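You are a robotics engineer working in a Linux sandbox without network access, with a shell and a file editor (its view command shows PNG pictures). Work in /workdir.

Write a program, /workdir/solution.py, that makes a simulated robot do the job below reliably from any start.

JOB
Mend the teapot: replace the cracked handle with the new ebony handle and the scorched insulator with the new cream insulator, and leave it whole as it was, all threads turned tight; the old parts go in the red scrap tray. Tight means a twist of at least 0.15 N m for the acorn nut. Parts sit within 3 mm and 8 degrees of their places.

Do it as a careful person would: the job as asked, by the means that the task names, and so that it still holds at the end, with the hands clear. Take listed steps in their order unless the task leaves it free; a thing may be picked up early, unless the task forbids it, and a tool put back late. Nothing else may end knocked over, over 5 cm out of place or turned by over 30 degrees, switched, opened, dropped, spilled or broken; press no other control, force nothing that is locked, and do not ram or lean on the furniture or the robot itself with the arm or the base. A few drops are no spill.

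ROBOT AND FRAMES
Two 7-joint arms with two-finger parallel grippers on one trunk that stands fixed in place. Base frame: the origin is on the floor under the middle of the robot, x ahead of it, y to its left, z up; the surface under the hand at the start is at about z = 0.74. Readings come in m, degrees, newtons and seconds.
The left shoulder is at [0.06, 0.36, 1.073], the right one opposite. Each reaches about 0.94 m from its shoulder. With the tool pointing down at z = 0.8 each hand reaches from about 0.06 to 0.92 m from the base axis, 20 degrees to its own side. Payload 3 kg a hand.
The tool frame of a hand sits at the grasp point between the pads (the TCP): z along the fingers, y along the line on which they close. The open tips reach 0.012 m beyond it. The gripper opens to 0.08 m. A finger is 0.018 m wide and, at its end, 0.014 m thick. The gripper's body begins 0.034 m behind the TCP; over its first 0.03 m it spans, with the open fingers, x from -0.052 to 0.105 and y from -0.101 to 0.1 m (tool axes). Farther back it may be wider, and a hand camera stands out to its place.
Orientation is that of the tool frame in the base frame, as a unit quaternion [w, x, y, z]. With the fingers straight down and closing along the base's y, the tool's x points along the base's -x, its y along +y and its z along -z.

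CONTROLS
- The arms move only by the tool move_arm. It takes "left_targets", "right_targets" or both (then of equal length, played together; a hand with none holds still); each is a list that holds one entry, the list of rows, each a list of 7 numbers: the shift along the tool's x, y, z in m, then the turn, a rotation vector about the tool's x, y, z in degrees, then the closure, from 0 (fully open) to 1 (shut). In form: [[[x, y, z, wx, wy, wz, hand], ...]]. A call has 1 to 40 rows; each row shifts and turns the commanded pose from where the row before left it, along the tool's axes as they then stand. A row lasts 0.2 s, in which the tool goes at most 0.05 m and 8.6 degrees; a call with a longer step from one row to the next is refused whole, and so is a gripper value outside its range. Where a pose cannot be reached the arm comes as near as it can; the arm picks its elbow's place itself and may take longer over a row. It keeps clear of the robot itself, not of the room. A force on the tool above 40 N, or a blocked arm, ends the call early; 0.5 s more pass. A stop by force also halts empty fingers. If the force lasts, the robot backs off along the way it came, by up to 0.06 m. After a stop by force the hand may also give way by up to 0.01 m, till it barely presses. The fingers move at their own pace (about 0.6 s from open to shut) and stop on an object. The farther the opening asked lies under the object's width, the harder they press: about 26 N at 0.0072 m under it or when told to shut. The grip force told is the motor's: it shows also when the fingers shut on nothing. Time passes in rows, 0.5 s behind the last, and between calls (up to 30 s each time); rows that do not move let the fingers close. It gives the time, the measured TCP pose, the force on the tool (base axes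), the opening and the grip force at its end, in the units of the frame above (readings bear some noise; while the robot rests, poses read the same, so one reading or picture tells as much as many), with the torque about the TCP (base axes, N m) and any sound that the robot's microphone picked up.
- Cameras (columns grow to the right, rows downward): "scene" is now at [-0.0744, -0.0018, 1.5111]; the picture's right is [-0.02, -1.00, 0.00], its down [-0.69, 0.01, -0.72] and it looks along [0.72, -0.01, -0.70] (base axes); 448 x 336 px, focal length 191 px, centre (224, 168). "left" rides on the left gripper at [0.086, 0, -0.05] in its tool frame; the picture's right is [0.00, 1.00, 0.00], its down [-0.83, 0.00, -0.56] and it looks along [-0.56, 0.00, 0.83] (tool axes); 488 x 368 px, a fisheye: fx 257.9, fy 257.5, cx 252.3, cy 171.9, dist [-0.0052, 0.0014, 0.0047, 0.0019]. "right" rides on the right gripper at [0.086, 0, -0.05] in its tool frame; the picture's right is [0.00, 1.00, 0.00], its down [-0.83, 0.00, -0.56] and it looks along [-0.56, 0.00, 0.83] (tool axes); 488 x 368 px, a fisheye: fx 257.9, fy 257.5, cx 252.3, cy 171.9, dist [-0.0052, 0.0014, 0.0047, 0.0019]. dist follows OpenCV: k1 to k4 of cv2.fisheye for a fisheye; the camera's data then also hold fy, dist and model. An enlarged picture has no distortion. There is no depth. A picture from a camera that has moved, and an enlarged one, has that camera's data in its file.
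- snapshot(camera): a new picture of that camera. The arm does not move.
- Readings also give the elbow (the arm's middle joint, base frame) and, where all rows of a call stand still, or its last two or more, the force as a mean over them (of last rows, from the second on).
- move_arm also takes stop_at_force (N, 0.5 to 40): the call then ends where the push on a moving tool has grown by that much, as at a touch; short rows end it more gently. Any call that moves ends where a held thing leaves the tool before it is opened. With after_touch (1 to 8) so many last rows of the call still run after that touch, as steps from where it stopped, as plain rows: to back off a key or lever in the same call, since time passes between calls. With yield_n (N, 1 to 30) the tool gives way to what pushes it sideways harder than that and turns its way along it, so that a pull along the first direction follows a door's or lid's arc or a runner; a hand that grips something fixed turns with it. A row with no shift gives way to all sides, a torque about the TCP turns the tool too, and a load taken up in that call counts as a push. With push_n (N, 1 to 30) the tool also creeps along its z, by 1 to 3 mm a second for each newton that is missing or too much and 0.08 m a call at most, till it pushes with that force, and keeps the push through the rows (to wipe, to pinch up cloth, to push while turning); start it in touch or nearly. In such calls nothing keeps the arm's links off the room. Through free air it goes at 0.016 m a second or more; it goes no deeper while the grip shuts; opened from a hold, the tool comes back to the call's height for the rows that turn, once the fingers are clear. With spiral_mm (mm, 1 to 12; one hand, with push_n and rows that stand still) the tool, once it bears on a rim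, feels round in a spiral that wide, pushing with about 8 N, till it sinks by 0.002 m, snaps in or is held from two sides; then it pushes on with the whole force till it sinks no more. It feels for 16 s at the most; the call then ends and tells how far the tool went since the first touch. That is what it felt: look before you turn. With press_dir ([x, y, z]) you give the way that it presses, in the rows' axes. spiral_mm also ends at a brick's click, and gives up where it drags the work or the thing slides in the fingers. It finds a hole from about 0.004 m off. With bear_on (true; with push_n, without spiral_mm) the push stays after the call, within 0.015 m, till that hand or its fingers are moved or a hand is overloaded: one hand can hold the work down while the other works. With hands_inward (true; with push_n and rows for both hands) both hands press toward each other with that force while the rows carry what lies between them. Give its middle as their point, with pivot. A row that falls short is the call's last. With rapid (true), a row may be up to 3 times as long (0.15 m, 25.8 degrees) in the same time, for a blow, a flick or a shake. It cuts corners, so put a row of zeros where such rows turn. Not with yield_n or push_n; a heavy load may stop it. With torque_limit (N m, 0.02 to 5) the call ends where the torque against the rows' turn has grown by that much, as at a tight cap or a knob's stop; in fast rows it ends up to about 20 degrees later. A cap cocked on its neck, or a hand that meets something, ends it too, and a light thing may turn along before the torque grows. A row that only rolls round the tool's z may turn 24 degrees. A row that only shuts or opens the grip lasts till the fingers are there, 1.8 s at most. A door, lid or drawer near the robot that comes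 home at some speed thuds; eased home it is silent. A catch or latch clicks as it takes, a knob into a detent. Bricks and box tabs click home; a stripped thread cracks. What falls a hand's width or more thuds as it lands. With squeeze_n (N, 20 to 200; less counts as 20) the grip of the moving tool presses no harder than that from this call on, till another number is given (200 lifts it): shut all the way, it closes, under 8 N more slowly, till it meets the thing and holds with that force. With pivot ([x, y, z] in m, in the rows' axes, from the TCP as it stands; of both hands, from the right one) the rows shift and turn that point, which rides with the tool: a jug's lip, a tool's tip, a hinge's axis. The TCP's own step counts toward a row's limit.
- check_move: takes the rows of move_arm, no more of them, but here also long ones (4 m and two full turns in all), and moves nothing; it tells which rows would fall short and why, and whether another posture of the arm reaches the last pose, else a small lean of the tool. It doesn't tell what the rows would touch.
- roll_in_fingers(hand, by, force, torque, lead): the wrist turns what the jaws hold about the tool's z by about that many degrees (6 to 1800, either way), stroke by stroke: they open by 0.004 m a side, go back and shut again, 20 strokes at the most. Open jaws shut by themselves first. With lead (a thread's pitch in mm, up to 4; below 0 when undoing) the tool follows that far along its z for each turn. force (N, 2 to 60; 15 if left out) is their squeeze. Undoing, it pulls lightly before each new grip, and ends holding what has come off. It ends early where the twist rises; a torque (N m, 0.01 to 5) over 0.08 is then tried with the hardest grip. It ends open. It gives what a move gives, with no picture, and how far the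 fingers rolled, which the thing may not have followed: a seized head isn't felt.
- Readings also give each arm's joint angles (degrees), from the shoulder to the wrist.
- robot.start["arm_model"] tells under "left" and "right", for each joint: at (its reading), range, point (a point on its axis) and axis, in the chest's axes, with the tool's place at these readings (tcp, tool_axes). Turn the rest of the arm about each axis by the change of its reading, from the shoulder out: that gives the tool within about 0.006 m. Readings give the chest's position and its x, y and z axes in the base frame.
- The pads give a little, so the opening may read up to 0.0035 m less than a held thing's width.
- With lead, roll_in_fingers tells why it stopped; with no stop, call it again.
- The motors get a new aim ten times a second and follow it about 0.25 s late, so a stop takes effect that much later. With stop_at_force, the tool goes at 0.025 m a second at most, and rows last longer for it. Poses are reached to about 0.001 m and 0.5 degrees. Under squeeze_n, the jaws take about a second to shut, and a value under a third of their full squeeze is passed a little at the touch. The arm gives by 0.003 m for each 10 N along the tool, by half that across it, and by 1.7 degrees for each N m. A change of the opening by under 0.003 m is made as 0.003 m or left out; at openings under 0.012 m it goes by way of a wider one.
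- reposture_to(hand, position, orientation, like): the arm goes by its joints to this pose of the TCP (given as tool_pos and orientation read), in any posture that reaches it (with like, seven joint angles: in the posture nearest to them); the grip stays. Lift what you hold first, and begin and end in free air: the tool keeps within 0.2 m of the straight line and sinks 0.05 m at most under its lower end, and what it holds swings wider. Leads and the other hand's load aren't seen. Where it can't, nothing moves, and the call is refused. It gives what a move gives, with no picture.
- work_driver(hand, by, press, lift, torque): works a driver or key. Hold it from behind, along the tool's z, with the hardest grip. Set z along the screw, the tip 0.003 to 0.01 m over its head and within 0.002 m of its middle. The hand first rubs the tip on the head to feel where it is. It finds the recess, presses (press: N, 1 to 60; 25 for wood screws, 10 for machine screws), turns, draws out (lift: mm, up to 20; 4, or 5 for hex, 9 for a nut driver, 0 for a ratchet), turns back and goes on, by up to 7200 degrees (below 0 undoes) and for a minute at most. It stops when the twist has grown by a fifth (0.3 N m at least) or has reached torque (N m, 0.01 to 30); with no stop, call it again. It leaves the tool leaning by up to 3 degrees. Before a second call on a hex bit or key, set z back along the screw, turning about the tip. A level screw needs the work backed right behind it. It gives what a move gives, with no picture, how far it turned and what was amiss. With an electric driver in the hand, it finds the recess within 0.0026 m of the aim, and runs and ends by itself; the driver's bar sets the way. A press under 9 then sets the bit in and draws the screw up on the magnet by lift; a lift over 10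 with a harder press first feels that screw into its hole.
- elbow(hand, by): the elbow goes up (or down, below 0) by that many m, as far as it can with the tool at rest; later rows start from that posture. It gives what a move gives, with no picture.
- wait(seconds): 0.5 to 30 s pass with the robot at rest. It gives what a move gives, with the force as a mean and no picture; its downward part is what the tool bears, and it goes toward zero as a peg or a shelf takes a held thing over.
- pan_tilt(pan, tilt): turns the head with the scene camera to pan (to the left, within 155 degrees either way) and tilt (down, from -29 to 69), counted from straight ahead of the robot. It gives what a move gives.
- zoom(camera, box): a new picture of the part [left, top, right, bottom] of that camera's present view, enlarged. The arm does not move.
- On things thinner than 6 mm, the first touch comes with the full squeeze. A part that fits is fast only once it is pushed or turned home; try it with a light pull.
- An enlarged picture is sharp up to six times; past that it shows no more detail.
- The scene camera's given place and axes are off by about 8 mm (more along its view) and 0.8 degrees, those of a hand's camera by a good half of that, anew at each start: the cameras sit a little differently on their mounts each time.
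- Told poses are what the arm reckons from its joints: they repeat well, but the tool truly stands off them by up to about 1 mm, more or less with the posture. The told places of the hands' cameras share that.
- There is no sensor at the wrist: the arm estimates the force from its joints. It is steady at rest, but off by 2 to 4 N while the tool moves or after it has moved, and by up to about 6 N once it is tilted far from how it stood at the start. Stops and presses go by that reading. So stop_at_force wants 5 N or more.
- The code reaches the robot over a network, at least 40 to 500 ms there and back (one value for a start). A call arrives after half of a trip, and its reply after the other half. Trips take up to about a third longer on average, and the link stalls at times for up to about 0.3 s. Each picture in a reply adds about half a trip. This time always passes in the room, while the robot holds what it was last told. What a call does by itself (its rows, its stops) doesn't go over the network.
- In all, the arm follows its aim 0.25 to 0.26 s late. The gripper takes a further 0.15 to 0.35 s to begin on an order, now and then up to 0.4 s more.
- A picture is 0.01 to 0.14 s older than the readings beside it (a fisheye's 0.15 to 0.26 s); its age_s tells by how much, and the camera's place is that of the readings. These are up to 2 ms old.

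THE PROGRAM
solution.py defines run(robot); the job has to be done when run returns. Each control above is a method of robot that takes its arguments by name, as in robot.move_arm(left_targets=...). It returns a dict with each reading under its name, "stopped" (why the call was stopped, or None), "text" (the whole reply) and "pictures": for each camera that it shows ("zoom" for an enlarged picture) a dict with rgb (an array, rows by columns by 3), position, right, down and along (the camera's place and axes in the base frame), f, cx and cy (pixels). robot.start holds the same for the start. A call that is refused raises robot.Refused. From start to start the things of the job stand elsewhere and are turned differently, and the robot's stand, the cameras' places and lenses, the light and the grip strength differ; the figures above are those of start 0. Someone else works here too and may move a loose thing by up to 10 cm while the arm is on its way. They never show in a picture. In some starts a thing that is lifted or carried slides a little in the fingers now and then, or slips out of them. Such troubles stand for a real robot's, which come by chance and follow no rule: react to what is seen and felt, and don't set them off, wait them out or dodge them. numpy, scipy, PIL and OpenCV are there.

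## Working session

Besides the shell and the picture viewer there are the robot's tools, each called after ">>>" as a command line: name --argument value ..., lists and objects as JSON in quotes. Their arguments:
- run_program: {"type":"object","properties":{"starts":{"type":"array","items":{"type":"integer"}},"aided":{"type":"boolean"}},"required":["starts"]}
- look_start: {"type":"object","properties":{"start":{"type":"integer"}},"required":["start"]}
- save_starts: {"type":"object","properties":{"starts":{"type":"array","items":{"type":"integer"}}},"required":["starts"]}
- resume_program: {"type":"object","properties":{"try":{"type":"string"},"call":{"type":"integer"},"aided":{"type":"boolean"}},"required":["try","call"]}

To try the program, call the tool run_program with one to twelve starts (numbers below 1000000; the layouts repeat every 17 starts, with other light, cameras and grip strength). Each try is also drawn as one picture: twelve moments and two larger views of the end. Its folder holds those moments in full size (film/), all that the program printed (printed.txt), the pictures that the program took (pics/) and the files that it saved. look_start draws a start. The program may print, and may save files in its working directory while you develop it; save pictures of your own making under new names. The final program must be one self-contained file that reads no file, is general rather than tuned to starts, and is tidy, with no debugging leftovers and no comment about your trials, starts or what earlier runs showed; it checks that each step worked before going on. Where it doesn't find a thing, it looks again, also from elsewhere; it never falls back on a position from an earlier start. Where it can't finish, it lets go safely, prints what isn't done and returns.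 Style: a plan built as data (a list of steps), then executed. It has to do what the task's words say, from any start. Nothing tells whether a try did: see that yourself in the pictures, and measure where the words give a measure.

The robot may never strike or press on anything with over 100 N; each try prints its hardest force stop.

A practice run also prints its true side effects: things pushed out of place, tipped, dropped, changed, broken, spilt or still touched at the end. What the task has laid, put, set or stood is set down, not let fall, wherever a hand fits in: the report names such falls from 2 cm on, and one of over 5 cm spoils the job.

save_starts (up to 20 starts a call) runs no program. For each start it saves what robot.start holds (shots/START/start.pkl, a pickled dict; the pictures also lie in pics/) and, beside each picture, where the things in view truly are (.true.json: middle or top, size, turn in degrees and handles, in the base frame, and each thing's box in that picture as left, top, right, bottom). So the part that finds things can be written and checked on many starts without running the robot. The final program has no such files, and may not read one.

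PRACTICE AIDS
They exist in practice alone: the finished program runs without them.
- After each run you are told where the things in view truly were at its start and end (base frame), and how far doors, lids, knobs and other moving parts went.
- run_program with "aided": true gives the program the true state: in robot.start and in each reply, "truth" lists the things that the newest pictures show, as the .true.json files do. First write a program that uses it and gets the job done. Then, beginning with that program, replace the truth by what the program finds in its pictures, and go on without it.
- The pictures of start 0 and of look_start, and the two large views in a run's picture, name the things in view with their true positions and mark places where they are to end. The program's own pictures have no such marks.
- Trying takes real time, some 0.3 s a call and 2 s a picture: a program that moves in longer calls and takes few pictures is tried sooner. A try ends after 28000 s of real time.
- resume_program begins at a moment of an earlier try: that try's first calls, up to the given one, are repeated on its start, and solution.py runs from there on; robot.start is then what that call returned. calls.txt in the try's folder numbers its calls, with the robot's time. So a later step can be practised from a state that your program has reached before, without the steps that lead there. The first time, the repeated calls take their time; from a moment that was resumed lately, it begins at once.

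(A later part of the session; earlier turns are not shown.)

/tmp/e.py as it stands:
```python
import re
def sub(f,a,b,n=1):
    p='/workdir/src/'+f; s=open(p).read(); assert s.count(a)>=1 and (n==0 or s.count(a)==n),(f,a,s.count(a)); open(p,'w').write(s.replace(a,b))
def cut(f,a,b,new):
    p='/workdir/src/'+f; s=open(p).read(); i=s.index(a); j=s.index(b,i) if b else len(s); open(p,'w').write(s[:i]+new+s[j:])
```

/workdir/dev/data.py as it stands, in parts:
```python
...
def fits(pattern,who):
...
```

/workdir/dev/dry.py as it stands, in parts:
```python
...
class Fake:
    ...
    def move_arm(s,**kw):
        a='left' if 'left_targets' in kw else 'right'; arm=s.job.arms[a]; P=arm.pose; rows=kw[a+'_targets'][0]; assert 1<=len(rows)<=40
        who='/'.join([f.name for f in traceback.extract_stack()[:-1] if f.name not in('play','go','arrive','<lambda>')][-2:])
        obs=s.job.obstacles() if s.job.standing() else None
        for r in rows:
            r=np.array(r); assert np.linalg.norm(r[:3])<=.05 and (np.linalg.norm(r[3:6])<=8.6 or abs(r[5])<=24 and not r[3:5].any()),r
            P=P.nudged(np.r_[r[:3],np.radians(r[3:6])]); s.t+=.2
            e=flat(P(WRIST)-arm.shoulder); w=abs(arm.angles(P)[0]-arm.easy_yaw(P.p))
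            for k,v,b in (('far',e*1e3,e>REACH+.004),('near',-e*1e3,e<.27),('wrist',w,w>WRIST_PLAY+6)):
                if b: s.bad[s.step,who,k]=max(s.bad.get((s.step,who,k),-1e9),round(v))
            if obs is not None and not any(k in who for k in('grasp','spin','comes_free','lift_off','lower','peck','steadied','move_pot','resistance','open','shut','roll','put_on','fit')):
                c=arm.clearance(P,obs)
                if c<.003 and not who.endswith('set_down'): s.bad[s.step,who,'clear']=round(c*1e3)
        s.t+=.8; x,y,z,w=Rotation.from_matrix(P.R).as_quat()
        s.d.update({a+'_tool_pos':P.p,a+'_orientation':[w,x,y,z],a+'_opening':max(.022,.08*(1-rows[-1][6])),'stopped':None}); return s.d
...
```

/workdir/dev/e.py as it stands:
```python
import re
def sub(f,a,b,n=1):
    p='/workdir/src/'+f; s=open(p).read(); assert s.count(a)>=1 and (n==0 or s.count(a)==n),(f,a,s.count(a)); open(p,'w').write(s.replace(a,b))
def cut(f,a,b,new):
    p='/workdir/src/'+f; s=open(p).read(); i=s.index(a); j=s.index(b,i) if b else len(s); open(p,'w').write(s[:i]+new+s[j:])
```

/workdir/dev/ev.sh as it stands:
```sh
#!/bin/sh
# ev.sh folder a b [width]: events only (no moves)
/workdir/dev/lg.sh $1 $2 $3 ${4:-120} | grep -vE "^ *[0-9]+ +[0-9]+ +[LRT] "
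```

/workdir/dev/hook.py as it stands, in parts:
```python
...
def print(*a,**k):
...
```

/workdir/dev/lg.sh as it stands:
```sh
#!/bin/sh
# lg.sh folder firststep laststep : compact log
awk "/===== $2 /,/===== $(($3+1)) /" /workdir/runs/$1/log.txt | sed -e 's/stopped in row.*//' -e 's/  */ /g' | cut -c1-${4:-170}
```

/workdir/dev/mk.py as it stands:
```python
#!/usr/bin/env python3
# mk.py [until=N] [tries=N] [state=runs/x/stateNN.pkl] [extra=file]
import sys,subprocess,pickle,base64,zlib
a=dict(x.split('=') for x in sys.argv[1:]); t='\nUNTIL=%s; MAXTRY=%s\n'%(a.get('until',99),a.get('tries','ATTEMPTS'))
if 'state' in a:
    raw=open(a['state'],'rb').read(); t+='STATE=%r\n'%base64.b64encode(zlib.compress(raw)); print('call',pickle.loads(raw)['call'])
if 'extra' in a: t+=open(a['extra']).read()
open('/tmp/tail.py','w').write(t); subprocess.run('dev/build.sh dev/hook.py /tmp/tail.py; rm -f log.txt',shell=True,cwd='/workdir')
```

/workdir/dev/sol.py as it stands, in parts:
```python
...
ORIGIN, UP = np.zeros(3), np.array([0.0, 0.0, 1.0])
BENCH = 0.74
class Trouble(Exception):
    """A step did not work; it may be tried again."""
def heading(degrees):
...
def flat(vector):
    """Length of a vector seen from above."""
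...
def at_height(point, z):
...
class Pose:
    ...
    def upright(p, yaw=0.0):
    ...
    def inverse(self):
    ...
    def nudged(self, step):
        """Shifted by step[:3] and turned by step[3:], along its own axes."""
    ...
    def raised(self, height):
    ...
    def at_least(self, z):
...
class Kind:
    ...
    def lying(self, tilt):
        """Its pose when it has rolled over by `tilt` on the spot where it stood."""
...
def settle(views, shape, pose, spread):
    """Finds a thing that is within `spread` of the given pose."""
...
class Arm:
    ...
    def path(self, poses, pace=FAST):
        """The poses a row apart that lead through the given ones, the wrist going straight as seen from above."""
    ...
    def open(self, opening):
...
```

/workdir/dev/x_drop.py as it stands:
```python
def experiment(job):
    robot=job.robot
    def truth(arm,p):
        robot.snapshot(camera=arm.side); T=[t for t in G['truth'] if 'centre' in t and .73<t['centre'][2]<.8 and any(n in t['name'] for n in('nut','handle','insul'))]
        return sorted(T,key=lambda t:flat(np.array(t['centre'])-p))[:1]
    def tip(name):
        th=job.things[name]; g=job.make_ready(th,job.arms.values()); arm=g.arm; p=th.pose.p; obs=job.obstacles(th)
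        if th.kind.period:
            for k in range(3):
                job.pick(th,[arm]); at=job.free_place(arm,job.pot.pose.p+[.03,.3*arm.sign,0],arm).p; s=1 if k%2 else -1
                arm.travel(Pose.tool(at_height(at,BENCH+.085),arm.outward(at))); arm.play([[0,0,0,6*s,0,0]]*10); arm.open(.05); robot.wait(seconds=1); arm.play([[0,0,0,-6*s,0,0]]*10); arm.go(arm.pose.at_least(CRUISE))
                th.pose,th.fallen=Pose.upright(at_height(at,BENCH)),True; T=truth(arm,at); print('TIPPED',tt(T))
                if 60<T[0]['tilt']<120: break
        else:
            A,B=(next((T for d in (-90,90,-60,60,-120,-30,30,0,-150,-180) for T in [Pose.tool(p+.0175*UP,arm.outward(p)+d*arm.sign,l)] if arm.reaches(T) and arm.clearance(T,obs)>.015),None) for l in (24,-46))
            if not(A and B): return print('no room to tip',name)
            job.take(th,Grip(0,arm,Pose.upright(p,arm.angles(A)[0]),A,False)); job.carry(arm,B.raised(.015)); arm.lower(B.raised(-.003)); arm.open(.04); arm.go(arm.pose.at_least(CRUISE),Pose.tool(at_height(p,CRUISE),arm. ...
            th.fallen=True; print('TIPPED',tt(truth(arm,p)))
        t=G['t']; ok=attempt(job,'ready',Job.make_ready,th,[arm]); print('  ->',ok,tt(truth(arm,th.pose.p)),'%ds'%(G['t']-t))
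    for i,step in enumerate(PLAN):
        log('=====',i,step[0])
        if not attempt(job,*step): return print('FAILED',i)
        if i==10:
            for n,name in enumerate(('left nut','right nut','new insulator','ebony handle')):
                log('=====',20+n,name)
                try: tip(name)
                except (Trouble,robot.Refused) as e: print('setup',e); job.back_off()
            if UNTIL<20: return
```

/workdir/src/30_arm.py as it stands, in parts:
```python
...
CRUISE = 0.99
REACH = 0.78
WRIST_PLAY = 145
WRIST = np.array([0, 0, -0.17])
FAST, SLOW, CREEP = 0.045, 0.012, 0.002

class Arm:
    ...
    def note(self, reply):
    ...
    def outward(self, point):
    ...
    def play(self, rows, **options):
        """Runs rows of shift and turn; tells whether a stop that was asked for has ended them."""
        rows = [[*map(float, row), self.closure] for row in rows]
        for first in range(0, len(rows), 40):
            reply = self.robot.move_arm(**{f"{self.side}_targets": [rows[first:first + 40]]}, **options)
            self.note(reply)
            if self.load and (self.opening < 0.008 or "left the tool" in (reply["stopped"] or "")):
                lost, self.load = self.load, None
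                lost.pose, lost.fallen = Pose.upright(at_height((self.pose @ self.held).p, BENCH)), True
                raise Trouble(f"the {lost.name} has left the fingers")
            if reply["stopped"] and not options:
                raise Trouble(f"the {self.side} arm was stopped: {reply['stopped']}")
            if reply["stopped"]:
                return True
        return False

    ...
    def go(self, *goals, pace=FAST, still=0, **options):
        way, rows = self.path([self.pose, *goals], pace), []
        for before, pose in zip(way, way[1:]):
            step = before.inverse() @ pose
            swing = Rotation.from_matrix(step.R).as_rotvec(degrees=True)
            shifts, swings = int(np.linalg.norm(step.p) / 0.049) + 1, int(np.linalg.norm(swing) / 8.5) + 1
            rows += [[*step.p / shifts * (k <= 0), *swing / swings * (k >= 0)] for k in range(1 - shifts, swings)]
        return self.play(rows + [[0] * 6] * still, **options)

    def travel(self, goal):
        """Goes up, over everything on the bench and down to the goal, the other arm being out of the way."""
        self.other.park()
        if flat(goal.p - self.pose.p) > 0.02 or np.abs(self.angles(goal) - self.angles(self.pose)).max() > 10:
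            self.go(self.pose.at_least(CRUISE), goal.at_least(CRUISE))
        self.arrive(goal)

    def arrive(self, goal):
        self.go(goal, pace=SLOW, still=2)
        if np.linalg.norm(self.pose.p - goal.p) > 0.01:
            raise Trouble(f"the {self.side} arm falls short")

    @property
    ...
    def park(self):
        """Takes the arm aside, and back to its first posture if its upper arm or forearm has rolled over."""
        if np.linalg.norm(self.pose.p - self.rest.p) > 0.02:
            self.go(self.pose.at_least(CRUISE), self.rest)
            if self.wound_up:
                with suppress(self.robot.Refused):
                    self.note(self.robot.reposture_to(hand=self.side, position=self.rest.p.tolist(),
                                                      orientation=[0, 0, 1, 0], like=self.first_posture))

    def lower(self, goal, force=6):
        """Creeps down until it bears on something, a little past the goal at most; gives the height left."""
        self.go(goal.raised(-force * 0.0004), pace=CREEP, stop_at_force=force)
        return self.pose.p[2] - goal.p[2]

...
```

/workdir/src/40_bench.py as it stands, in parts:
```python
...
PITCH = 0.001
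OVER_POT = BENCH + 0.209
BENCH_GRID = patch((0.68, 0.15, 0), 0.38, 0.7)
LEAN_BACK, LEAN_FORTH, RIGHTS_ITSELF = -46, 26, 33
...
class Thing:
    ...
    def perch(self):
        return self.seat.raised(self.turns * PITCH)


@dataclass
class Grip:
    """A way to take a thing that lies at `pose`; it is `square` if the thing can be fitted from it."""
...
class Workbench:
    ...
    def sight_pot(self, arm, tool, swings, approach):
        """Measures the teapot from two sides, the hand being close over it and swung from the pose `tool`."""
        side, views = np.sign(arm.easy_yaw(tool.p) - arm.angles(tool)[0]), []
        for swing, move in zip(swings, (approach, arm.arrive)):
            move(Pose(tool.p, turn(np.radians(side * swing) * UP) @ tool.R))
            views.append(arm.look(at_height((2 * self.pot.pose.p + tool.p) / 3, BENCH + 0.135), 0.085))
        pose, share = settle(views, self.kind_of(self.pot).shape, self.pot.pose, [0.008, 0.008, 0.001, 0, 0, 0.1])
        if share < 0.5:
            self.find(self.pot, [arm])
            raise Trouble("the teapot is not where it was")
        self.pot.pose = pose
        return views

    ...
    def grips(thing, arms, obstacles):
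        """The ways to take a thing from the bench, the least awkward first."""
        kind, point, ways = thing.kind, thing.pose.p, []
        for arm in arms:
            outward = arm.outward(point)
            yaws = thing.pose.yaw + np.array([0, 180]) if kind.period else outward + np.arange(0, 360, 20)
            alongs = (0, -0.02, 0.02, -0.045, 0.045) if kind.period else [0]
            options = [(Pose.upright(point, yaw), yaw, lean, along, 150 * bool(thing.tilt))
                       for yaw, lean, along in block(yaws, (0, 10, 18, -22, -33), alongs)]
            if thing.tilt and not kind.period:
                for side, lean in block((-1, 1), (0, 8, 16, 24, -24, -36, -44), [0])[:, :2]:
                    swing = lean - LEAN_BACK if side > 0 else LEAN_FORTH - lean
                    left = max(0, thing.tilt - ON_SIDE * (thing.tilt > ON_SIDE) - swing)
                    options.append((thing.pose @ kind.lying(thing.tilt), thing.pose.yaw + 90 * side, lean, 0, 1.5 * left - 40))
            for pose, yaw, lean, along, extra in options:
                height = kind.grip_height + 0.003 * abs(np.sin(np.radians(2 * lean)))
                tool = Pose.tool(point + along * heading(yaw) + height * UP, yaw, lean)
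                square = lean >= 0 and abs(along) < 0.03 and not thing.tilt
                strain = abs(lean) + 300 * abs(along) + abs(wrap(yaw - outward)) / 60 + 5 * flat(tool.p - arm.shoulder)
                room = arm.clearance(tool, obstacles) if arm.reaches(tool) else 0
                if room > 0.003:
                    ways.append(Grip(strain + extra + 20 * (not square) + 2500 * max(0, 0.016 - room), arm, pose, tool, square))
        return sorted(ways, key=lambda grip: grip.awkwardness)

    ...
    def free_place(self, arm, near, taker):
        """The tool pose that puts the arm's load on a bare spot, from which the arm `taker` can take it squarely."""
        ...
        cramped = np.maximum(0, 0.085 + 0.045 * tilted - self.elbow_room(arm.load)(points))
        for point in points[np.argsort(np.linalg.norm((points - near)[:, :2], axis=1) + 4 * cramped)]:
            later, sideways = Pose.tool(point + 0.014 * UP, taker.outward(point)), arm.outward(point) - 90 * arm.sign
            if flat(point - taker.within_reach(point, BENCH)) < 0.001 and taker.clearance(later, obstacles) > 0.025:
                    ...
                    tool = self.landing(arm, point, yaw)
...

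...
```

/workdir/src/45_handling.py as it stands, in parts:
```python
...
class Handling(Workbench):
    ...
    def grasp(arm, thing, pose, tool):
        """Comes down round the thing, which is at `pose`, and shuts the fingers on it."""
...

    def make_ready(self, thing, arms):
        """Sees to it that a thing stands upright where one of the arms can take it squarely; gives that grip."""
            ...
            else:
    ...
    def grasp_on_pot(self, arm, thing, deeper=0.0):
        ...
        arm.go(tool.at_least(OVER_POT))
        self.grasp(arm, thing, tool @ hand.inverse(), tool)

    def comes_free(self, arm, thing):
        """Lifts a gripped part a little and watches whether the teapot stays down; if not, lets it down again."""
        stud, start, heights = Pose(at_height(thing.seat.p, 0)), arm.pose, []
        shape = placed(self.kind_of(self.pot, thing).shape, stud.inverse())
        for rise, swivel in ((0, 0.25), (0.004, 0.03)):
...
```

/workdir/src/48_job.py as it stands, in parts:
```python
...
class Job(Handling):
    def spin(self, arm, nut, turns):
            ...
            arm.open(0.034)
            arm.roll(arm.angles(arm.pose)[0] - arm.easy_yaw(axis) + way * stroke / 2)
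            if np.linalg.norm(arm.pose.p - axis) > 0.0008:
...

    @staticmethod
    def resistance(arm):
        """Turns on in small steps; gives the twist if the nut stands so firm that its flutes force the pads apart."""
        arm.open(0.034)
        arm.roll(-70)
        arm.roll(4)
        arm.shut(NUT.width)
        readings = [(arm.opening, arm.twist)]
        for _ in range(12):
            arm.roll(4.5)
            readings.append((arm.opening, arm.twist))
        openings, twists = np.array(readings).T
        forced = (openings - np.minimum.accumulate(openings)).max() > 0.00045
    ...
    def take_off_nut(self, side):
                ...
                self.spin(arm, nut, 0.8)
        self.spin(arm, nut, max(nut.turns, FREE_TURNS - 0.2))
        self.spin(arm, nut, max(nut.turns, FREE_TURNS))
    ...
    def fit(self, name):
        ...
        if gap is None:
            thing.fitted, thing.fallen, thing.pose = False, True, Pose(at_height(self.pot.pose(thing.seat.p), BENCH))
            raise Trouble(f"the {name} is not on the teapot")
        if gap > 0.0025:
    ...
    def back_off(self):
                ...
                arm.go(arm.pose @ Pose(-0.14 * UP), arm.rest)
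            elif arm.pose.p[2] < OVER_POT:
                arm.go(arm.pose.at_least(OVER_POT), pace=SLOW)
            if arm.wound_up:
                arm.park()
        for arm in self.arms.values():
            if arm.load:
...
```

```bash
cd /workdir && dev/lg.sh 026_start9 23 23 150 | sed 's/ q[-0-9,]* e.*//' | awk '/TIPPED.*90/{f=1} f' | grep -vE "travel/go|arrive/go| T " | head -40; echo; dev/lg.sh 026_start32 20 21 150 | sed 's/ q[-0-9,]* e[0-9.]*//' | grep -vE "travel/go" | head -50
```

```text
337 701 PRINT TIPPED ebony 641,311,751 6/90
340 704 SPOT ebony handle [56] [642.5 312. 740. ] yaw 6.1
352 724 INSPECT True ebony handle [57, 58, 59, 60] [640. 310.3 740. ] yaw 6.1 tilt 90
352 724 BEST_GRIP left awk 173 [6. 0.] sq False
355 737 L grasp/go [640.2 309.8 773.8] y6 o44.4 F [ 0. -0.6 6.1] Tz 0.14
356 738 L grasp/go [640.3 309.7 773.7] y6 o44.8 F [ 1.3 -1.6 1.7] Tz 0.21
356 738 PRINT ready: the fingers met something on their way to the ebony handle
356 738 TROUBLE
359 743 L back_off/go [639.5 310.3 949. ] y6 o44.4 F [ 0.4 0.4 -0.3] Tz -0.01
362 746 SPOT ebony handle [61] [572.1 273.5 740. ] yaw 7.0
374 766 INSPECT True ebony handle [62, 63, 64, 65] [572.1 273.8 740. ] yaw 7.0 tilt 90
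374 766 BEST_GRIP left awk 180 [7. 0.] sq False
377 779 L grasp/go [552.6 269.9 771.9] y7 o44.4 F [ 1.7 -0.6 0.3] Tz 0.37
378 780 L grasp/go [552.1 272.1 755.4] y7 o44.4 F [ 0.6 -0.9 1.4] Tz 0.42
379 782 L grasp/shut [552. 272.1 755.4] y7 o15.9 F [-0.5 -0.5 2.8] Tz 0.28
380 783 L take/go [551.8 272.9 774.8] y7 o15.9 F [ 0.7 -1.5 1.3] Tz 0.26
381 788 L carry/go [600.6 350. 795.5] y-93 o15.9 F [1.3 0.1 1.1] Tz 0.21
383 792 L lower/go [601.9 350.3 755.3] y-93 o15.9 F [0.5 0. 1.6] Tz 0.07
384 794 L set_down/open [601.2 350.4 755.6] y-93 o34.0 F [0.5 1. 1.1] Tz 0.13
385 795 L set_down/go [602.1 350.6 795.4] y-93 o34.0 F [0.6 0. 0. ] Tz 0.19
388 801 SPOT ebony handle [66] [599.3 330. 740. ] yaw 87.1
400 821 INSPECT True ebony handle [67, 68, 69, 70] [599.4 329.8 740. ] yaw 87.0 tilt 90
400 821 BEST_GRIP left awk 174 [-93. 0.] sq False
403 832 L tip_over/go [645.7 326.9 770. ] y-93 o72.2 F [-0.1 -0.5 1.7] Tz 0.15
404 834 L tip_over/go [645.6 326.5 799.8] y-93 o72.2 F [ 0.7 -1.4 0.9] Tz 0.28
407 839 SPOT ebony handle [71] [617.8 329. 740. ] yaw 87.3
419 860 INSPECT True ebony handle [72, 73, 74, 75] [617.5 328.7 740. ] yaw 87.3 tilt 90
419 860 BEST_GRIP left awk 174 [-93. 0.] sq False
422 871 L tip_over/go [663.4 326.2 769.9] y-93 o72.2 F [-0.8 0.1 0.8] Tz 0.09
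423 872 L tip_over/go [664.7 326.6 800.3] y-93 o72.2 F [ 0.2 -0.7 1.2] Tz 0.09
426 878 SPOT ebony handle [76] [635.6 328. 740. ] yaw 87.6
438 898 INSPECT True ebony handle [77, 78, 79, 80] [635.4 327.8 740. ] yaw 87.5 tilt 90
438 898 BEST_GRIP left awk 174 [-92. 0.] sq False
441 910 L tip_over/go [681.1 325.7 770. ] y-92 o72.2 F [-0.1 -0.6 1.1] Tz 0.18
442 911 L tip_over/go [681.5 325.4 799.3] y-92 o72.2 F [0.3 1. 2.1] Tz 0.06
445 917 SPOT ebony handle [81] [653.2 327. 740. ] yaw 87.9
457 937 INSPECT True ebony handle [82, 83, 84, 85] [652.9 326.7 740. ] yaw 87.8 tilt 90
457 937 BEST_GRIP left awk 174 [-92. 0.] sq False
460 949 L tip_over/go [698.8 325.1 769.5] y-92 o72.2 F [-0.7 0.4 1.8] Tz 0.27
461 950 L tip_over/go [698.1 324.6 799.9] y-92 o72.2 F [ 0.9 -0.3 1. ] Tz -0.13

187 348 ===== 20 left nut
188 352 R park/go [ 408.3 -580.6 1119.6] y-0 o36.1 F [ 0.2 -0.2 -0.3] Tz 0.0
190 358 L arrive/go [620.9 368.8 989.7] y1 o44.9 F [-0.1 0.3 1.9] Tz 0.21
191 358 SPOT left nut [27] [661.9 369.6 740. ] yaw 0.0
191 358 BEST_GRIP left awk 3 [1. 0.] sq True
193 365 L arrive/go [663.1 368.1 802.6] y-89 o44.9 F [-0.4 -0.1 0.8] Tz 0.25
194 365 FIT take [28] [665.8 367.9 740. ] yaw -89.1 q0.00
194 365 T acorn 698,303,751 52/0
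194 365 PRINT setup the left nut is no longer where it was seen
194 365 TROUBLE
195 365 T cream 810,-28,745 -143/0; cream 663,72,873 -87/0; ebony 854,374,748 177/0; acorn 698,303,751 52/0; acorn 639,-109,751 44/0; crack 662,115,88
196 365 T cream 810,-28,745 -143/0; cream 663,72,873 -87/0; ebony 854,374,748 177/0; acorn 698,303,751 52/0; acorn 639,-109,751 44/0; crack 662,115,88
197 369 L back_off/go [662.4 368.3 949.4] y-89 o44.9 F [ 0.3 -0.4 0.9] Tz 0.07
197 369 ===== 21 right nut
198 372 L park/go [ 409. 579. 1119.6] y0 o44.9 F [-0.4 1.5 -0.9] Tz 0.14
200 378 R arrive/go [ 603. -124.1 989.1] y24 o36.1 F [ 0.3 -0.1 -0.9] Tz -0.11
201 378 SPOT right nut [29] [ 640. -108.7 740. ] yaw 0.0
201 378 BEST_GRIP right awk 3 [23. 0.] sq True
203 386 R arrive/go [ 639.1 -107.6 801.2] y113 o44.2 F [0.5 0.7 0.7] Tz 0.08
204 386 FIT take [30] [ 639.1 -108.5 740. ] yaw 113.4 q0.63
204 386 T acorn 639,-109,751 44/0
205 388 R grasp/go [ 638.9 -108.2 775.3] y113 o44.2 F [1.2 0.2 2.4] Tz 0.02
206 389 R grasp/go [ 639.1 -108.4 758.5] y113 o44.2 F [-0.1 0.1 1.9] Tz -0.04
207 391 R grasp/shut [ 639.3 -109. 757.9] y113 o23.2 F [0.5 0.5 2.4] Tz 0.07
208 392 R take/go [ 638.5 -109.2 778.2] y113 o23.2 F [0.6 1.6 0.9] Tz 0.0
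209 394 R carry/go [ 679.7 -161.3 796. ] y71 o0.0 F [ 0. 1.9 -0.1] Tz -0.05 STOP 
209 394 PRINT setup the right nut has left the fingers
209 394 TROUBLE
210 394 T cream 810,-28,745 -143/0; cream 663,72,873 -87/0; ebony 854,374,748 177/0; acorn 698,303,751 52/0; acorn 654,-191,751 -64/141; crack 662,115
211 394 T cream 810,-28,745 -143/0; cream 663,72,873 -87/0; ebony 854,374,748 177/0; acorn 698,303,751 52/0; acorn 654,-192,751 -64/140; crack 662,115
212 395 R back_off/open [ 679.8 -161.6 795.8] y71 o40.0 F [ 0.5 1.2 -0.6] Tz -0.06
213 398 R back_off/go [ 678.2 -161.8 949.1] y71 o40.0 F [-0.5 0.7 -0.1] Tz -0.16
213 398 ===== 22 new insulator
```

```bash
cd /workdir && dev/ev.sh 026_start21 22 23 110 | grep -v SPOT; echo; dev/ev.sh 026_start19 20 21 110 | grep -v SPOT; echo; dev/lg.sh 026_start32 11 11 170 | sed 's/ q[-0-9,]* e[0-9.]*//' | grep -vE "travel/go|arrive/go" | head -24
```

```text
207 440 ===== 22 new insulator
211 450 BEST_GRIP left awk 60 [-178. -33.] sq False
214 460 FIT take [31] [883. 92.7 740. ] yaw -177.9 q0.87
226 486 BEST_GRIP left awk 4 [-8. 0.] sq True
229 494 FIT take [33] [800.5 250.7 740. ] yaw -98.4 q0.94
239 515 PRINT TIPPED cream 811,252,750 143/90
254 540 INSPECT True new insulator [35, 36, 37, 38] [812.6 251.9 740. ] yaw 142.1 tilt 90
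254 540 BEST_GRIP left awk 48 [-128. 8.] sq False
280 590 INSPECT True new insulator [40, 41, 42, 43] [780.9 149.3 740. ] yaw -16.1 tilt 90
280 590 BEST_GRIP left awk 47 [74. 8.] sq False
306 650 INSPECT True new insulator [45, 46, 47, 48] [781.8 151.2 740. ] yaw -16.1 tilt 90
306 650 BEST_GRIP left awk 47 [74. 8.] sq False
332 710 INSPECT True new insulator [50, 51, 52, 53] [781.2 151.3 740. ] yaw 163.5 tilt 90
332 710 BEST_GRIP left awk 39 [-106. 24.] sq False
358 764 INSPECT True new insulator [55, 56, 57, 58] [779.4 509.4 740. ] yaw 102.2 tilt 0
358 764 BEST_GRIP left awk 4 [12. 0.] sq True
359 764 PRINT -> True 249s
359 764 ===== 23 ebony handle
362 772 BEST_GRIP left awk 5 [-72. 0.] sq True
364 774 BEST_GRIP left awk 5 [-72. 0.] sq True
367 782 FIT take [61] [728.5 353.4 740. ] yaw -71.9 q0.98
379 807 PRINT TIPPED 

201 419 ===== 20 left nut
205 429 BEST_GRIP left awk 3 [0. 0.] sq True
208 437 FIT take [33] [599. 360.3 740. ] yaw -90.0 q0.48
218 457 PRINT TIPPED acorn 609,362,751 64/139
233 480 INSPECT True left nut [35, 36, 37, 38] [609.7 361.9 740. ] yaw 92.4 tilt 139
233 480 BEST_GRIP left awk -10 [-178. 0.] sq False
239 496 PRINT ready: the left nut has left the fingers
239 496 TROUBLE
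257 525 INSPECT False left nut [40, 41, 42, 43] [513.7 534.5 740. ] yaw 0.0 tilt 0
259 534 REPOSTURE left [2.0, -29.6, -29.7, 137.0, -15.1, 70.0, -19.1]
279 564 INSPECT True left nut [49, 50, 51, 52] [580.8 250.4 740. ] yaw 0.0 tilt 0
279 564 BEST_GRIP left awk 39 [-52. 18.] sq True
280 564 PRINT -> True acorn 581,250,751 -176/0 106s
280 564 ===== 21 right nut
284 576 BEST_GRIP right awk 3 [23. 0.] sq True
287 585 FIT take [54] [ 600.6 -129.2 740. ] yaw 112.9 q0.47
297 606 PRINT TIPPED acorn 596,-115,751 18/139
312 630 INSPECT True right nut [56, 57, 58, 59] [ 596.3 -113.1 740. ] yaw -50.7 tilt 139
312 630 BEST_GRIP right awk -12 [39. 0.] sq False
338 689 INSPECT True right nut [61, 62, 63, 64] [ 600.4 -129.6 740. ] yaw 52.8 tilt 90
338 689 BEST_GRIP right awk 49 [143. 8.] sq False
364 738 INSPECT True right nut [66, 67, 68, 69] [ 599.7 -127.5 740. ] yaw 23.8 tilt 90
364 738 BEST_GRIP right awk 38 [114. 24.] sq False
390 791 INSPECT True right nut [71, 72, 73, 74] [ 594.1 -125.5 740. ] yaw 0.0 tilt 0
390 791 BEST_GRIP right awk 3 [24. 0.] sq True
391 791 PRINT -> True acorn 593,-127,751 -19/0 184s
391 791 ===== 22 new insulator

692 1291 ===== 11 lay the cracked handle in the tray
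692 1291 WORK_PLACE [661.5 115.7 740.7] yaw 92.4
693 1294 L park/go [821. 535.5 967.8] y-77 o72.0 F [-0.7 1.1 1.4] Tz 0.11 left hand out of reach, approached as far as the arm can: row 5
696 1298 SPOT scrap tray [145] [ 800.1 -240.2 740. ] yaw 87.1
697 1300 L park/go [820.4 534.6 978.4] y-77 o72.0 F [-1.1 2. 1. ] Tz 0.1 left hand out of reach, approached as far as the arm can: row 1 
702 1307 FIT sight_pot [146, 147] [661.2 109.9 739.8] yaw 92.6 q0.51
702 1307 T cream 663,60,873 -87/0; crack 661,103,887 -87/0; scorc 659,147,873 -89/0
703 1310 R grasp_on_pot/go [661.5 109.9 949.2] y93 o55.9 F [1.2 0.9 0.4] Tz -0.09
704 1311 R grasp/go [660.9 110.2 911. ] y93 o43.9 F [0.2 0.8 0.2] Tz 0.03
705 1313 R grasp/go [661.9 109. 893.8] y92 o43.9 F [-0.2 0.8 1.1] Tz 0.03
706 1314 R grasp/shut [661.8 109.2 893.9] y92 o21.2 F [-0.1 0.7 1.1] Tz 0.04
707 1315 R comes_free/go [661.8 109.2 893.9] y92 o21.2 F [-0.1 0.7 1. ] Tz 0.03
708 1315 FIT comes_free [148] [660.7 109.1 737.6] yaw 91.5 q0.44
708 1315 T cream 664,60,873 -87/0; crack 662,103,887 -88/0; scorc 660,147,873 -89/0
709 1316 R comes_free/go [661.8 109.2 893.9] y92 o21.2 F [-0.1 0.7 1. ] Tz 0.03
709 1316 PRINT lay the cracked handle in the tray: the teapot has shifted
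709 1316 TROUBLE
710 1316 T cream 810,-28,745 -143/0; cream 664,60,873 -87/0; ebony 797,529,751 103/90; acorn 698,303,751 52/0; acorn 654,-192,751 -63/139; crack 662,103,887 -88/0; scorc 
711 1316 T cream 810,-28,745 -143/0; ebony 797,529,751 103/90; acorn 698,303,751 52/0; acorn 654,-192,751 -63/139; crack 662,103,887 -88/0
712 1317 R back_off/open [661.8 109.2 894. ] y92 o40.3 F [-0.1 0.6 1. ] Tz 0.03
713 1319 R back_off/go [661.4 109.2 948.7] y92 o40.3 F [ 1.2 0. -0.9] Tz -0.1
714 1319 L park/go [820. 533.8 987.4] y-77 o72.0 F [-0.4 1.8 1.2] Tz 0.34 left hand out of reach, approached as far as the arm can: row 1
717 1324 SPOT scrap tray [149] [ 801.8 -241.2 740. ] yaw 87.1
718 1327 L park/go [ 410.3 580.4 1121.1] y-0 o72.0 F [-0.6 0.4 -0.3] Tz 0.16
```

```bash
cd /workdir && PYTHONPATH=dev python3 - <<'E'
from e import *
sub('30_arm.py','''        return self.play(rows + [[0] * 6] * still, **options)
''','''        stopped = self.play(rows + [[0] * 6] * still, **options)
        if not stopped and np.linalg.norm(self.pose.p - goals[-1].p) > 0.012:
            raise Trouble(f"the {self.side} arm falls short")
        return stopped

    def aloft(self, pose):
        """The pose raised over everything on the bench and drawn in, as the reach is shorter up there."""
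        excess = max(0.0, flat(pose(WRIST) - self.shoulder) - REACH + 0.025)
        return Pose(pose.p - excess * heading(self.outward(pose.p)), pose.R).at_least(CRUISE)
''')
sub('30_arm.py','self.go(self.pose.at_least(CRUISE), goal.at_least(CRUISE))','self.go(self.pose.at_least(CRUISE - 0.06), self.aloft(self.pose), self.aloft(goal))')
sub('30_arm.py','''        self.go(goal, pace=SLOW, still=2)
        if np.linalg.norm(self.pose.p - goal.p) > 0.01:
            raise Trouble(f"the {self.side} arm falls short")
''','''        self.go(goal, pace=SLOW, still=2)
''')
cut('30_arm.py','        if np.linalg.norm(self.pose.p - self.rest.p) > 0.02','    def lower','''        if np.linalg.norm(self.pose.p - self.rest.p) < 0.02:
            return
        try:
            self.cross_to(self.rest)
        finally:
            if self.wound_up:
                with suppress(self.robot.Refused):
                    self.note(self.robot.reposture_to(hand=self.side, position=self.rest.p.tolist(),
                                                      orientation=[0, 0, 1, 0], like=self.first_posture))

''')
sub('30_arm.py','            self.go(self.pose.at_least(CRUISE - 0.06), self.aloft(self.pose), self.aloft(goal))\n','            self.cross_to(goal)\n')
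sub('30_arm.py','''    def travel(''','''    def cross_to(self, goal):
        self.go(self.pose.at_least(CRUISE - 0.06), self.aloft(self.pose), self.aloft(goal))

    def travel(''')
sub('48_job.py','''            elif arm.pose.p[2] < OVER_POT:
                arm.go(arm.pose.at_least(OVER_POT), pace=SLOW)
            if arm.wound_up:
                arm.park()
''','''            elif arm.wound_up and not arm.load:
                arm.park()
            elif arm.pose.p[2] < OVER_POT:
                arm.go(arm.pose.at_least(OVER_POT), pace=SLOW)
''')
sub('48_job.py','+ way * stroke / 2)','+ way * min(stroke - 36, WRIST_PLAY))')
sub('48_job.py','''FREE_TURNS - 0.2))''','''FREE_TURNS - 0.5))''')
cut('45_handling.py','    @staticmethod\n    def tip_over','    def make_ready','''    @staticmethod
    def tip_over(grip):
        """Rolls a handle from its narrow side on to its face, one pad stroking it forward and upward."""
        arm, tool = grip.arm, grip.tool
        way = tool.R[:, 1] * np.sign(tool.R[:, 1] @ (BENCH_GRID.mean((0, 1)) - tool.p))
        arm.closure = 0.1
        arm.travel(Pose(tool.p + 0.021 * way + 0.03 * UP, tool.R))
        if not arm.go(arm.pose.raised(-0.03), pace=0.005, stop_at_force=10):
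            arm.go(Pose(tool.p + 0.049 * way + 0.015 * UP, tool.R), pace=0.004, stop_at_force=15)
        arm.go(arm.pose.raised(0.03), pace=SLOW)

''')
sub('45_handling.py','''        self.grasp(arm, thing, tool @ hand.inverse(), tool)
''','''        try:
            self.grasp(arm, thing, tool @ hand.inverse(), tool)
        finally:
            if arm.opening < EMPTY:
                thing.lose(point)
''')
sub('30_arm.py','arm.opening < 0.008' if 0 else 'self.opening < 0.008','self.opening < EMPTY')
sub('30_arm.py','FAST, SLOW','EMPTY = 0.008\nFAST, SLOW')
sub('30_arm.py','''                lost.pose, lost.fallen = Pose.upright(at_height((self.pose @ self.held).p, BENCH)), True
''','''                lost.lose((self.pose @ self.held).p)
''')
sub('48_job.py','''            thing.fitted, thing.fallen, thing.pose = False, True, Pose(at_height(self.pot.pose(thing.seat.p), BENCH))
''','''            thing.lose(self.pot.pose(thing.seat.p))
''')
sub('40_bench.py','''        return self.seat.raised(self.turns * PITCH)
''','''        return self.seat.raised(self.turns * PITCH)

    def lose(self, point):
        self.fitted, self.fallen, self.pose = False, True, Pose(at_height(point, BENCH))
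''')
sub('40_bench.py','(0, 8, 16, 24, -24, -36, -44)','(0, 13, 24, -22, -34, -44)')
sub('40_bench.py','''                    options.append((thing.pose @ kind.lying(thing.tilt), thing.pose.yaw + 90 * side, lean, 0, 1.5 * left - 40))
''','''                    extra = 1.5 * left - 40 + 60 * (left > RIGHTS_ITSELF)
                    options.append((thing.pose @ kind.lying(thing.tilt), thing.pose.yaw + 90 * side, lean, 0, extra))
''')
sub('40_bench.py','150 * bool(thing.tilt)','200 * bool(thing.tilt)')
sub('40_bench.py','''        for point in points[np.argsort(np.linalg.norm((points - near)[:, :2], axis=1) + 4 * cramped)]:
''','''        way, stretch = (np.linalg.norm((points - origin)[:, :2], axis=1) for origin in (near, taker.shoulder))
        for point in points[np.argsort(way + 4 * cramped + 2 * np.maximum(0, stretch - 0.68))]:
''')
E
dev/build.sh; python3 dev/dry.py 4 16 15 13; for w in sight_pot comes_free check_load gap_under scrap take; do echo $w $(cat runs/02[3-6]_*/log.txt | grep "FIT $w" | sed 's/.* q//' | sort -n | head -14); done
```

```text
4 home 711,-11/37 W660,-52/90 F640,189 F640,-270 Gl60! F740,209 Gl3 Gl5 Gl3 Gr3 back 0 t811
     {(13, 'travel/cross_to', 'clear'): 2}
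16 home 697,229/135 W552,163/90 F560,429 F520,-30 Gr4 Gl56! F702,385 Gl4 Gl3 Gr3 back 0 t822
     {(13, 'travel/cross_to', 'clear'): 2}
15 home 692,130/59 W660,103/90 F660,369 F640,-110 Gr22 Gl10 Gl3 Gr3 back 0 t774
     {(12, 'scrap/grasp_on_pot', 'far'): 786, (12, 'grasp_on_pot/grasp', 'far'): 786, (12, 'grasp/shut', 'far'): 786, (12, 'scrap/comes_free', 'far'): 786, (12, 'scrap/lift_off', 'far'): 786, (12, 'scrap/carry', 'far'): 786}
13 home 512,46/126 W480,55/90(2s) F580,249 F420,-110 Gl3 Gl2 Gl3 Gr2 back 0 t774
     {(13, 'travel/cross_to', 'clear'): 2}
sight_pot 0.51 0.63 0.68 0.68 0.69 0.69 0.70 0.70 0.70 0.70 0.70 0.71 0.71 0.72
comes_free 0.44 0.48 0.56 0.58 0.65 0.66 0.66 0.67 0.68 0.68 0.68 0.68 0.68 0.68
check_load 0.58 0.62 0.75 0.75 0.78 0.80 0.80 0.82 0.83 0.84 0.84 0.84 0.88 0.90
gap_under 0.62 0.63 0.65 0.72 0.73 0.77 0.77 0.77 0.78 0.80 0.81 0.81 0.81 0.84
scrap 0.79 0.81 0.84 0.86 0.87 0.90 0.90 0.91 0.91 0.91 0.91 0.91
take 0.00 0.32 0.37 0.39 0.40 0.40 0.41 0.42 0.42 0.42 0.43 0.44 0.44 0.44
```

```bash
cd /workdir && sed -i "s/s.bad\[s.step,who,'clear'\]=round(c\*1e3)/s.bad[s.step,who,'clear']=(round(c*1e3),(P.p*1e3).round().tolist())/" dev/dry.py && python3 dev/dry.py 13; grep -H "FIT \(comes_free\|sight_pot\).*q0.\(4\|5\|6[0-4]\)" runs/02[3-6]_*/log.txt | cut -c1-130
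```

```text
13 home 512,46/126 W480,55/90(2s) F580,249 F420,-110 Gl3 Gl2 Gl3 Gr2 back 0 t774
     {(13, 'travel/cross_to', 'clear'): (2, [480.0, 100.0, 930.0])}
runs/023_start12/log.txt:248   480 FIT comes_free [43] [619.2 106.6 742. ] yaw 101.0 q0.48
runs/023_start33/log.txt:284   489 FIT comes_free [51] [569.4 164.4 739.7] yaw 98.4 q0.58
runs/023_start7/log.txt:267   525 FIT comes_free [46] [614.  107.  740.4] yaw 98.3 q0.56
runs/023_start7/log.txt:360   698 FIT sight_pot [69, 70] [612.8 104.7 740.1] yaw 98.1 q0.63
runs/026_start32/log.txt:702  1307 FIT sight_pot [146, 147] [661.2 109.9 739.8] yaw 92.6 q0.51
runs/026_start32/log.txt:708  1315 FIT comes_free [148] [660.7 109.1 737.6] yaw 91.5 q0.44
```

```bash
cd /workdir && cat > /tmp/t.py <<'E'
import sys; sys.path.insert(0,'/workdir/dev')
from data import *; from sol import *
rng=np.random.default_rng(0); D=list(fits('026_start[13]*',['sight_pot']))
for sp in (.008,.014):
  for mag in (.002,.008,.013,.02):
    R=[]
    for f,d in D:
        P=d['pose'].nudged(np.r_[mag*heading(rng.uniform(0,360)),0,0,rng.uniform(-.08,.08)]); Q,q=settle(d['views'],d['shape'],P,[sp,sp,.001,0,0,.12]); R.append((flat(Q.p-d['pose'].p)*1e3,q))
    R=np.array(R); bad=R[:,0]>.6; print(sp,mag,len(R),'bad',bad.sum(),'q of bad',R[bad,1].round(2)[np.argsort(-R[bad,1])][:6],'min q good %.2f'%R[~bad,1].min(initial=1))
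E
python3 /tmp/t.py
```

```text
0.008 0.002 23 bad 1 q of bad [0.79] min q good 0.69
0.008 0.008 23 bad 1 q of bad [0.8] min q good 0.68
0.008 0.013 23 bad 11 q of bad [0.8  0.55 0.53 0.52 0.47 0.45] min q good 0.69
0.008 0.02 23 bad 23 q of bad [0.49 0.47 0.45 0.41 0.4  0.39] min q good 1.00
0.014 0.002 23 bad 1 q of bad [0.8] min q good 0.68
0.014 0.008 23 bad 1 q of bad [0.79] min q good 0.68
0.014 0.013 23 bad 1 q of bad [0.8] min q good 0.69
0.014 0.02 23 bad 6 q of bad [0.79 0.61 0.49 0.46 0.44 0.22] min q good 0.34
```

```bash
cd /workdir && PYTHONPATH=dev python3 - <<'E'
from e import *
sub('40_bench.py','''[0.008, 0.008, 0.001, 0, 0, 0.1])
        if share < 0.5:''','''[0.014, 0.014, 0.001, 0, 0, 0.12])
        if share < 0.56:''')
p='/workdir/dev/x_drop.py'; s=open(p).read()
s=s.replace("range(3)","range(6)").replace("if 60<T[0]['tilt']<120","if T and 60<T[0]['tilt']<120").replace("BENCH+.085","BENCH+.06").replace("[[0,0,0,6*s,0,0]]*10","[[0,0,0,(4+.15*k)*s,0,0]]*10").replace("[[0,0,0,-6*s,0,0]]*10","[[0,0,0,-(4+.15*k)*s,0,0]]*10")
s=s.replace("(4+.15*k)","(6+.2*k)").replace("BENCH+.06","BENCH+.08+.002*k").replace("[.03,.3*arm.sign,0]","[0,.24*arm.sign,0]")
open(p,'w').write(s)
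open('/workdir/dev/x_tip.py','w').write(s.replace("i==10","i==8").replace("('left nut','right nut','new insulator','ebony handle')","('ebony handle','new insulator','ebony handle')"))
E
python3 dev/mk.py tries=2 extra=dev/x_tip.py until=9
```

```text
(no output)
```

>>> run_program --starts '[9,3,6]' --aided true

```text
start 9: the program crashed; ended at 253 s after 129 calls; force stops 0; side effects: pot handle is still touched; picture: runs/027_start9/film.png
truly, at the start (base frame, m): silver teapot middle [0.592, 0.084, 0.822], turned -50.0 degrees; cream insulator middle [0.442, 0.134, 0.745], turned -105.0 degrees; cream insulator middle [0.637, 0.032, 0.873], turned -50.0 degrees; ebony handle middle [0.581, 0.299, 0.748], turned 8.0 degrees; acorn nut middle [0.58, 0.099, 0.906], turned -50.0 degrees; acorn nut middle [0.637, 0.032, 0.906], turned -50.0 degrees; cracked handle middle [0.608, 0.065, 0.887], turned -50.0 degrees; scorched insulator middle [0.58, 0.099, 0.873], turned -50.0 degrees; pot scrap top [0.65, -0.19, 0.744], turned -93.0 degrees; red scrap tray middle [0.65, -0.19, 0.752], turned -93.0 degrees
truly, at the end (base frame, m): silver teapot middle [0.594, -0.024, 0.822], turned -83.0 degrees; cream insulator middle [0.442, 0.134, 0.745], turned -105.0 degrees; cream insulator middle [0.602, -0.093, 0.873], turned -83.0 degrees; ebony handle middle [0.614, 0.178, 0.943], turned 176.0 degrees; acorn nut middle [0.592, -0.005, 0.906], turned -83.0 degrees; acorn nut middle [0.602, -0.093, 0.906], turned -83.0 degrees; cracked handle middle [0.597, -0.049, 0.887], turned -83.0 degrees; scorched insulator middle [0.592, -0.005, 0.873], turned -83.0 degrees; pot scrap top [0.653, -0.209, 0.744], turned -89.0 degrees; teapot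 leaflet middle [0.933, 0.086, 0.873], turned -89.0 degrees; red scrap tray middle [0.653, -0.209, 0.752], turned -89.0 degrees
TIPPED ebony 708,244,748 3/0
TIPPED ebony 613,307,748 168/0
setup the left arm was stopped: stopped in row 10 (left hand): the arm was blocked (hand on something outside); the commanded pose is now the measured one
Traceback (most recent call last):
  File "solution.py", line 1583, in experiment
    try: tip(name)
         ~~~^^^^^^
  File "solution.py", line 1568, in tip
    arm.travel(Pose.tool(at_height(at,BENCH+.08+.002*k),arm.outward(at))); arm.play([[0,0,0,(6+.2*k)*s,0,0]]*10); arm.open(.05); robot.wait(seconds=1); arm.play([[0,0,0,-(6+.2*k)*s,0,0]]*10); arm.go(arm.pose.at_least(CRUISE))
                                                                           ~~~~~~~~^^^^^^^^^^^^^^^^^^^^^^^^^^^^^
  File "solution.py", line 582, in play
    raise Trouble(f"the {self.side} arm was stopped: {reply['stopped']}")
<run_path>.Trouble: the left arm was stopped: stopped in row 10 (left hand): the arm was blocked (hand on something outside); the commanded pose is now the measured one

During handling of the above exception, another exception occurred:

Traceback (most recent call last):
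  File "solution.py", line 1541, in run
    if 'experiment' in globals(): return experiment(job)
                                         ~~~~~~~~~~^^^^^
  File "solution.py", line 1584, in experiment
    except (Trouble,robot.Refused) as e: print('setup',e); job.back_off()
                                                           ~~~~~~~~~~~~^^
  File "solution.py", line 1552, in bo
    _bo(s)
    ~~~^^^
  File "solution.py", line 1397, in back_off
    arm.go(arm.pose.at_least(OVER_POT), pace=SLOW)
    ~~~~~~^^^^^^^^^^^^^^^^^^^^^^^^^^^^^^^^^^^^^^^^
  File "solution.py", line 607, in go
    raise Trouble(f"the {self.side} arm falls short")
<run_path>.Trouble: the left arm falls short

start 3: the program ran to its end; ended at 992 s after 508 calls; force stops 0; side effects: none; picture: runs/027_start3/film.png
truly, at the start (base frame, m): silver teapot middle [0.533, 0.243, 0.822], turned -115.0 degrees; cream insulator middle [0.678, 0.219, 0.745], turned -81.0 degrees; cream insulator middle [0.504, 0.18, 0.873], turned -115.0 degrees; ebony handle middle [0.56, 0.417, 0.748], turned 163.0 degrees; acorn nut middle [0.541, 0.26, 0.906], turned -115.0 degrees; acorn nut middle [0.504, 0.18, 0.906], turned -115.0 degrees; cracked handle middle [0.522, 0.22, 0.887], turned -115.0 degrees; scorched insulator middle [0.541, 0.26, 0.873], turned -115.0 degrees; pot scrap top [0.65, -0.14, 0.744], turned -93.0 degrees; red scrap tray middle [0.65, -0.14, 0.752], turned -93.0 degrees
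truly, at the end (base frame, m): silver teapot middle [0.516, 0.202, 0.822], turned -90.0 degrees; cream insulator middle [0.678, 0.219, 0.745], turned -81.0 degrees; cream insulator middle [0.517, 0.133, 0.873], turned -89.0 degrees; ebony handle middle [0.615, 0.458, 0.751], turned 104.0 degrees; acorn nut middle [0.516, 0.221, 0.906], turned -90.0 degrees; acorn nut middle [0.517, 0.133, 0.906], turned -90.0 degrees; cracked handle middle [0.516, 0.177, 0.887], turned -90.0 degrees; pot scrap top [0.65, -0.14, 0.744], turned -93.0 degrees; gilt nozzle middle [0.66, 0.73, 0.751], turned -90.0 degrees; candle cup middle [0.575, 0.73, 0.758], turned -90.0 degrees; red candle middle [0.745, 0.75, 0.785], turned -90.0 degrees; teapot leaflet middle [0.868, 0.224, 0.873], turned -94.0 degrees; drip pan middle [0.485, 0.72, 0.745], turned -90.0 degrees; gilt nozzle middle [0.66, 0.805, 0.751], turned -90.0 degrees; red candle middle [0.745, 0.805, 0.785], turned -90.0 degrees; candle cup middle [0.575, 0.805, 0.758], turned -90.0 degrees
TIPPED ebony 527,519,751 -166/90
ready: the ebony handle cannot be got at
ready: the ebony handle cannot be got at
  -> False ebony 597,455,751 102/90 566s
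no room to tip new insulator
setup the ebony handle cannot be got at

start 6: the program ran to its end; ended at 685 s after 312 calls; force stops 0; side effects: none; picture: runs/027_start6/film.png
truly, at the start (base frame, m): silver teapot middle [0.647, -0.043, 0.822], turned -31.0 degrees; cream insulator middle [0.52, 0.225, 0.745], turned -100.0 degrees; cream insulator middle [0.706, -0.079, 0.873], turned -31.0 degrees; ebony handle middle [0.664, 0.186, 0.748], turned 1.0 degrees; acorn nut middle [0.631, -0.033, 0.906], turned -31.0 degrees; acorn nut middle [0.706, -0.079, 0.906], turned -31.0 degrees; cracked handle middle [0.668, -0.056, 0.887], turned -31.0 degrees; scorched insulator middle [0.631, -0.033, 0.873], turned -31.0 degrees; pot scrap top [0.65, -0.29, 0.744], turned -93.0 degrees; red scrap tray middle [0.65, -0.29, 0.752], turned -93.0 degrees
truly, at the end (base frame, m): silver teapot middle [0.649, -0.04, 0.822], turned -90.0 degrees; cream insulator middle [0.492, 0.199, 0.745], turned 60.0 degrees; cream insulator middle [0.649, -0.109, 0.873], turned -90.0 degrees; ebony handle middle [0.627, 0.15, 0.751], turned 75.0 degrees; acorn nut middle [0.649, -0.021, 0.906], turned -90.0 degrees; acorn nut middle [0.649, -0.109, 0.906], turned -90.0 degrees; cracked handle middle [0.649, -0.065, 0.887], turned -90.0 degrees; scorched insulator middle [0.649, -0.021, 0.873], turned -90.0 degrees; pot scrap top [0.65, -0.29, 0.744], turned -93.0 degrees; teapot leaflet middle [0.969, -0.063, 0.873], turned -88.0 degrees; gilt nozzle middle [0.66, 0.58, 0.751], turned -90.0 degrees; red candle middle [0.745, 0.6, 0.785], turned -90.0 degrees; candle cup middle [0.575, 0.58, 0.758], turned -90.0 degrees
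TIPPED ebony 634,162,748 -16/180
TIPPED ebony 647,209,751 -12/90
ready: the ebony handle has left the fingers
ready: the ebony handle has left the fingers
  -> False ebony 671,208,751 -105/90 99s
TIPPED cream 513,232,750 -18/90
ready: the new insulator has left the fingers
  -> True cream 492,199,745 60/180 82s
setup the fingers met something on their way to the ebony handle
```

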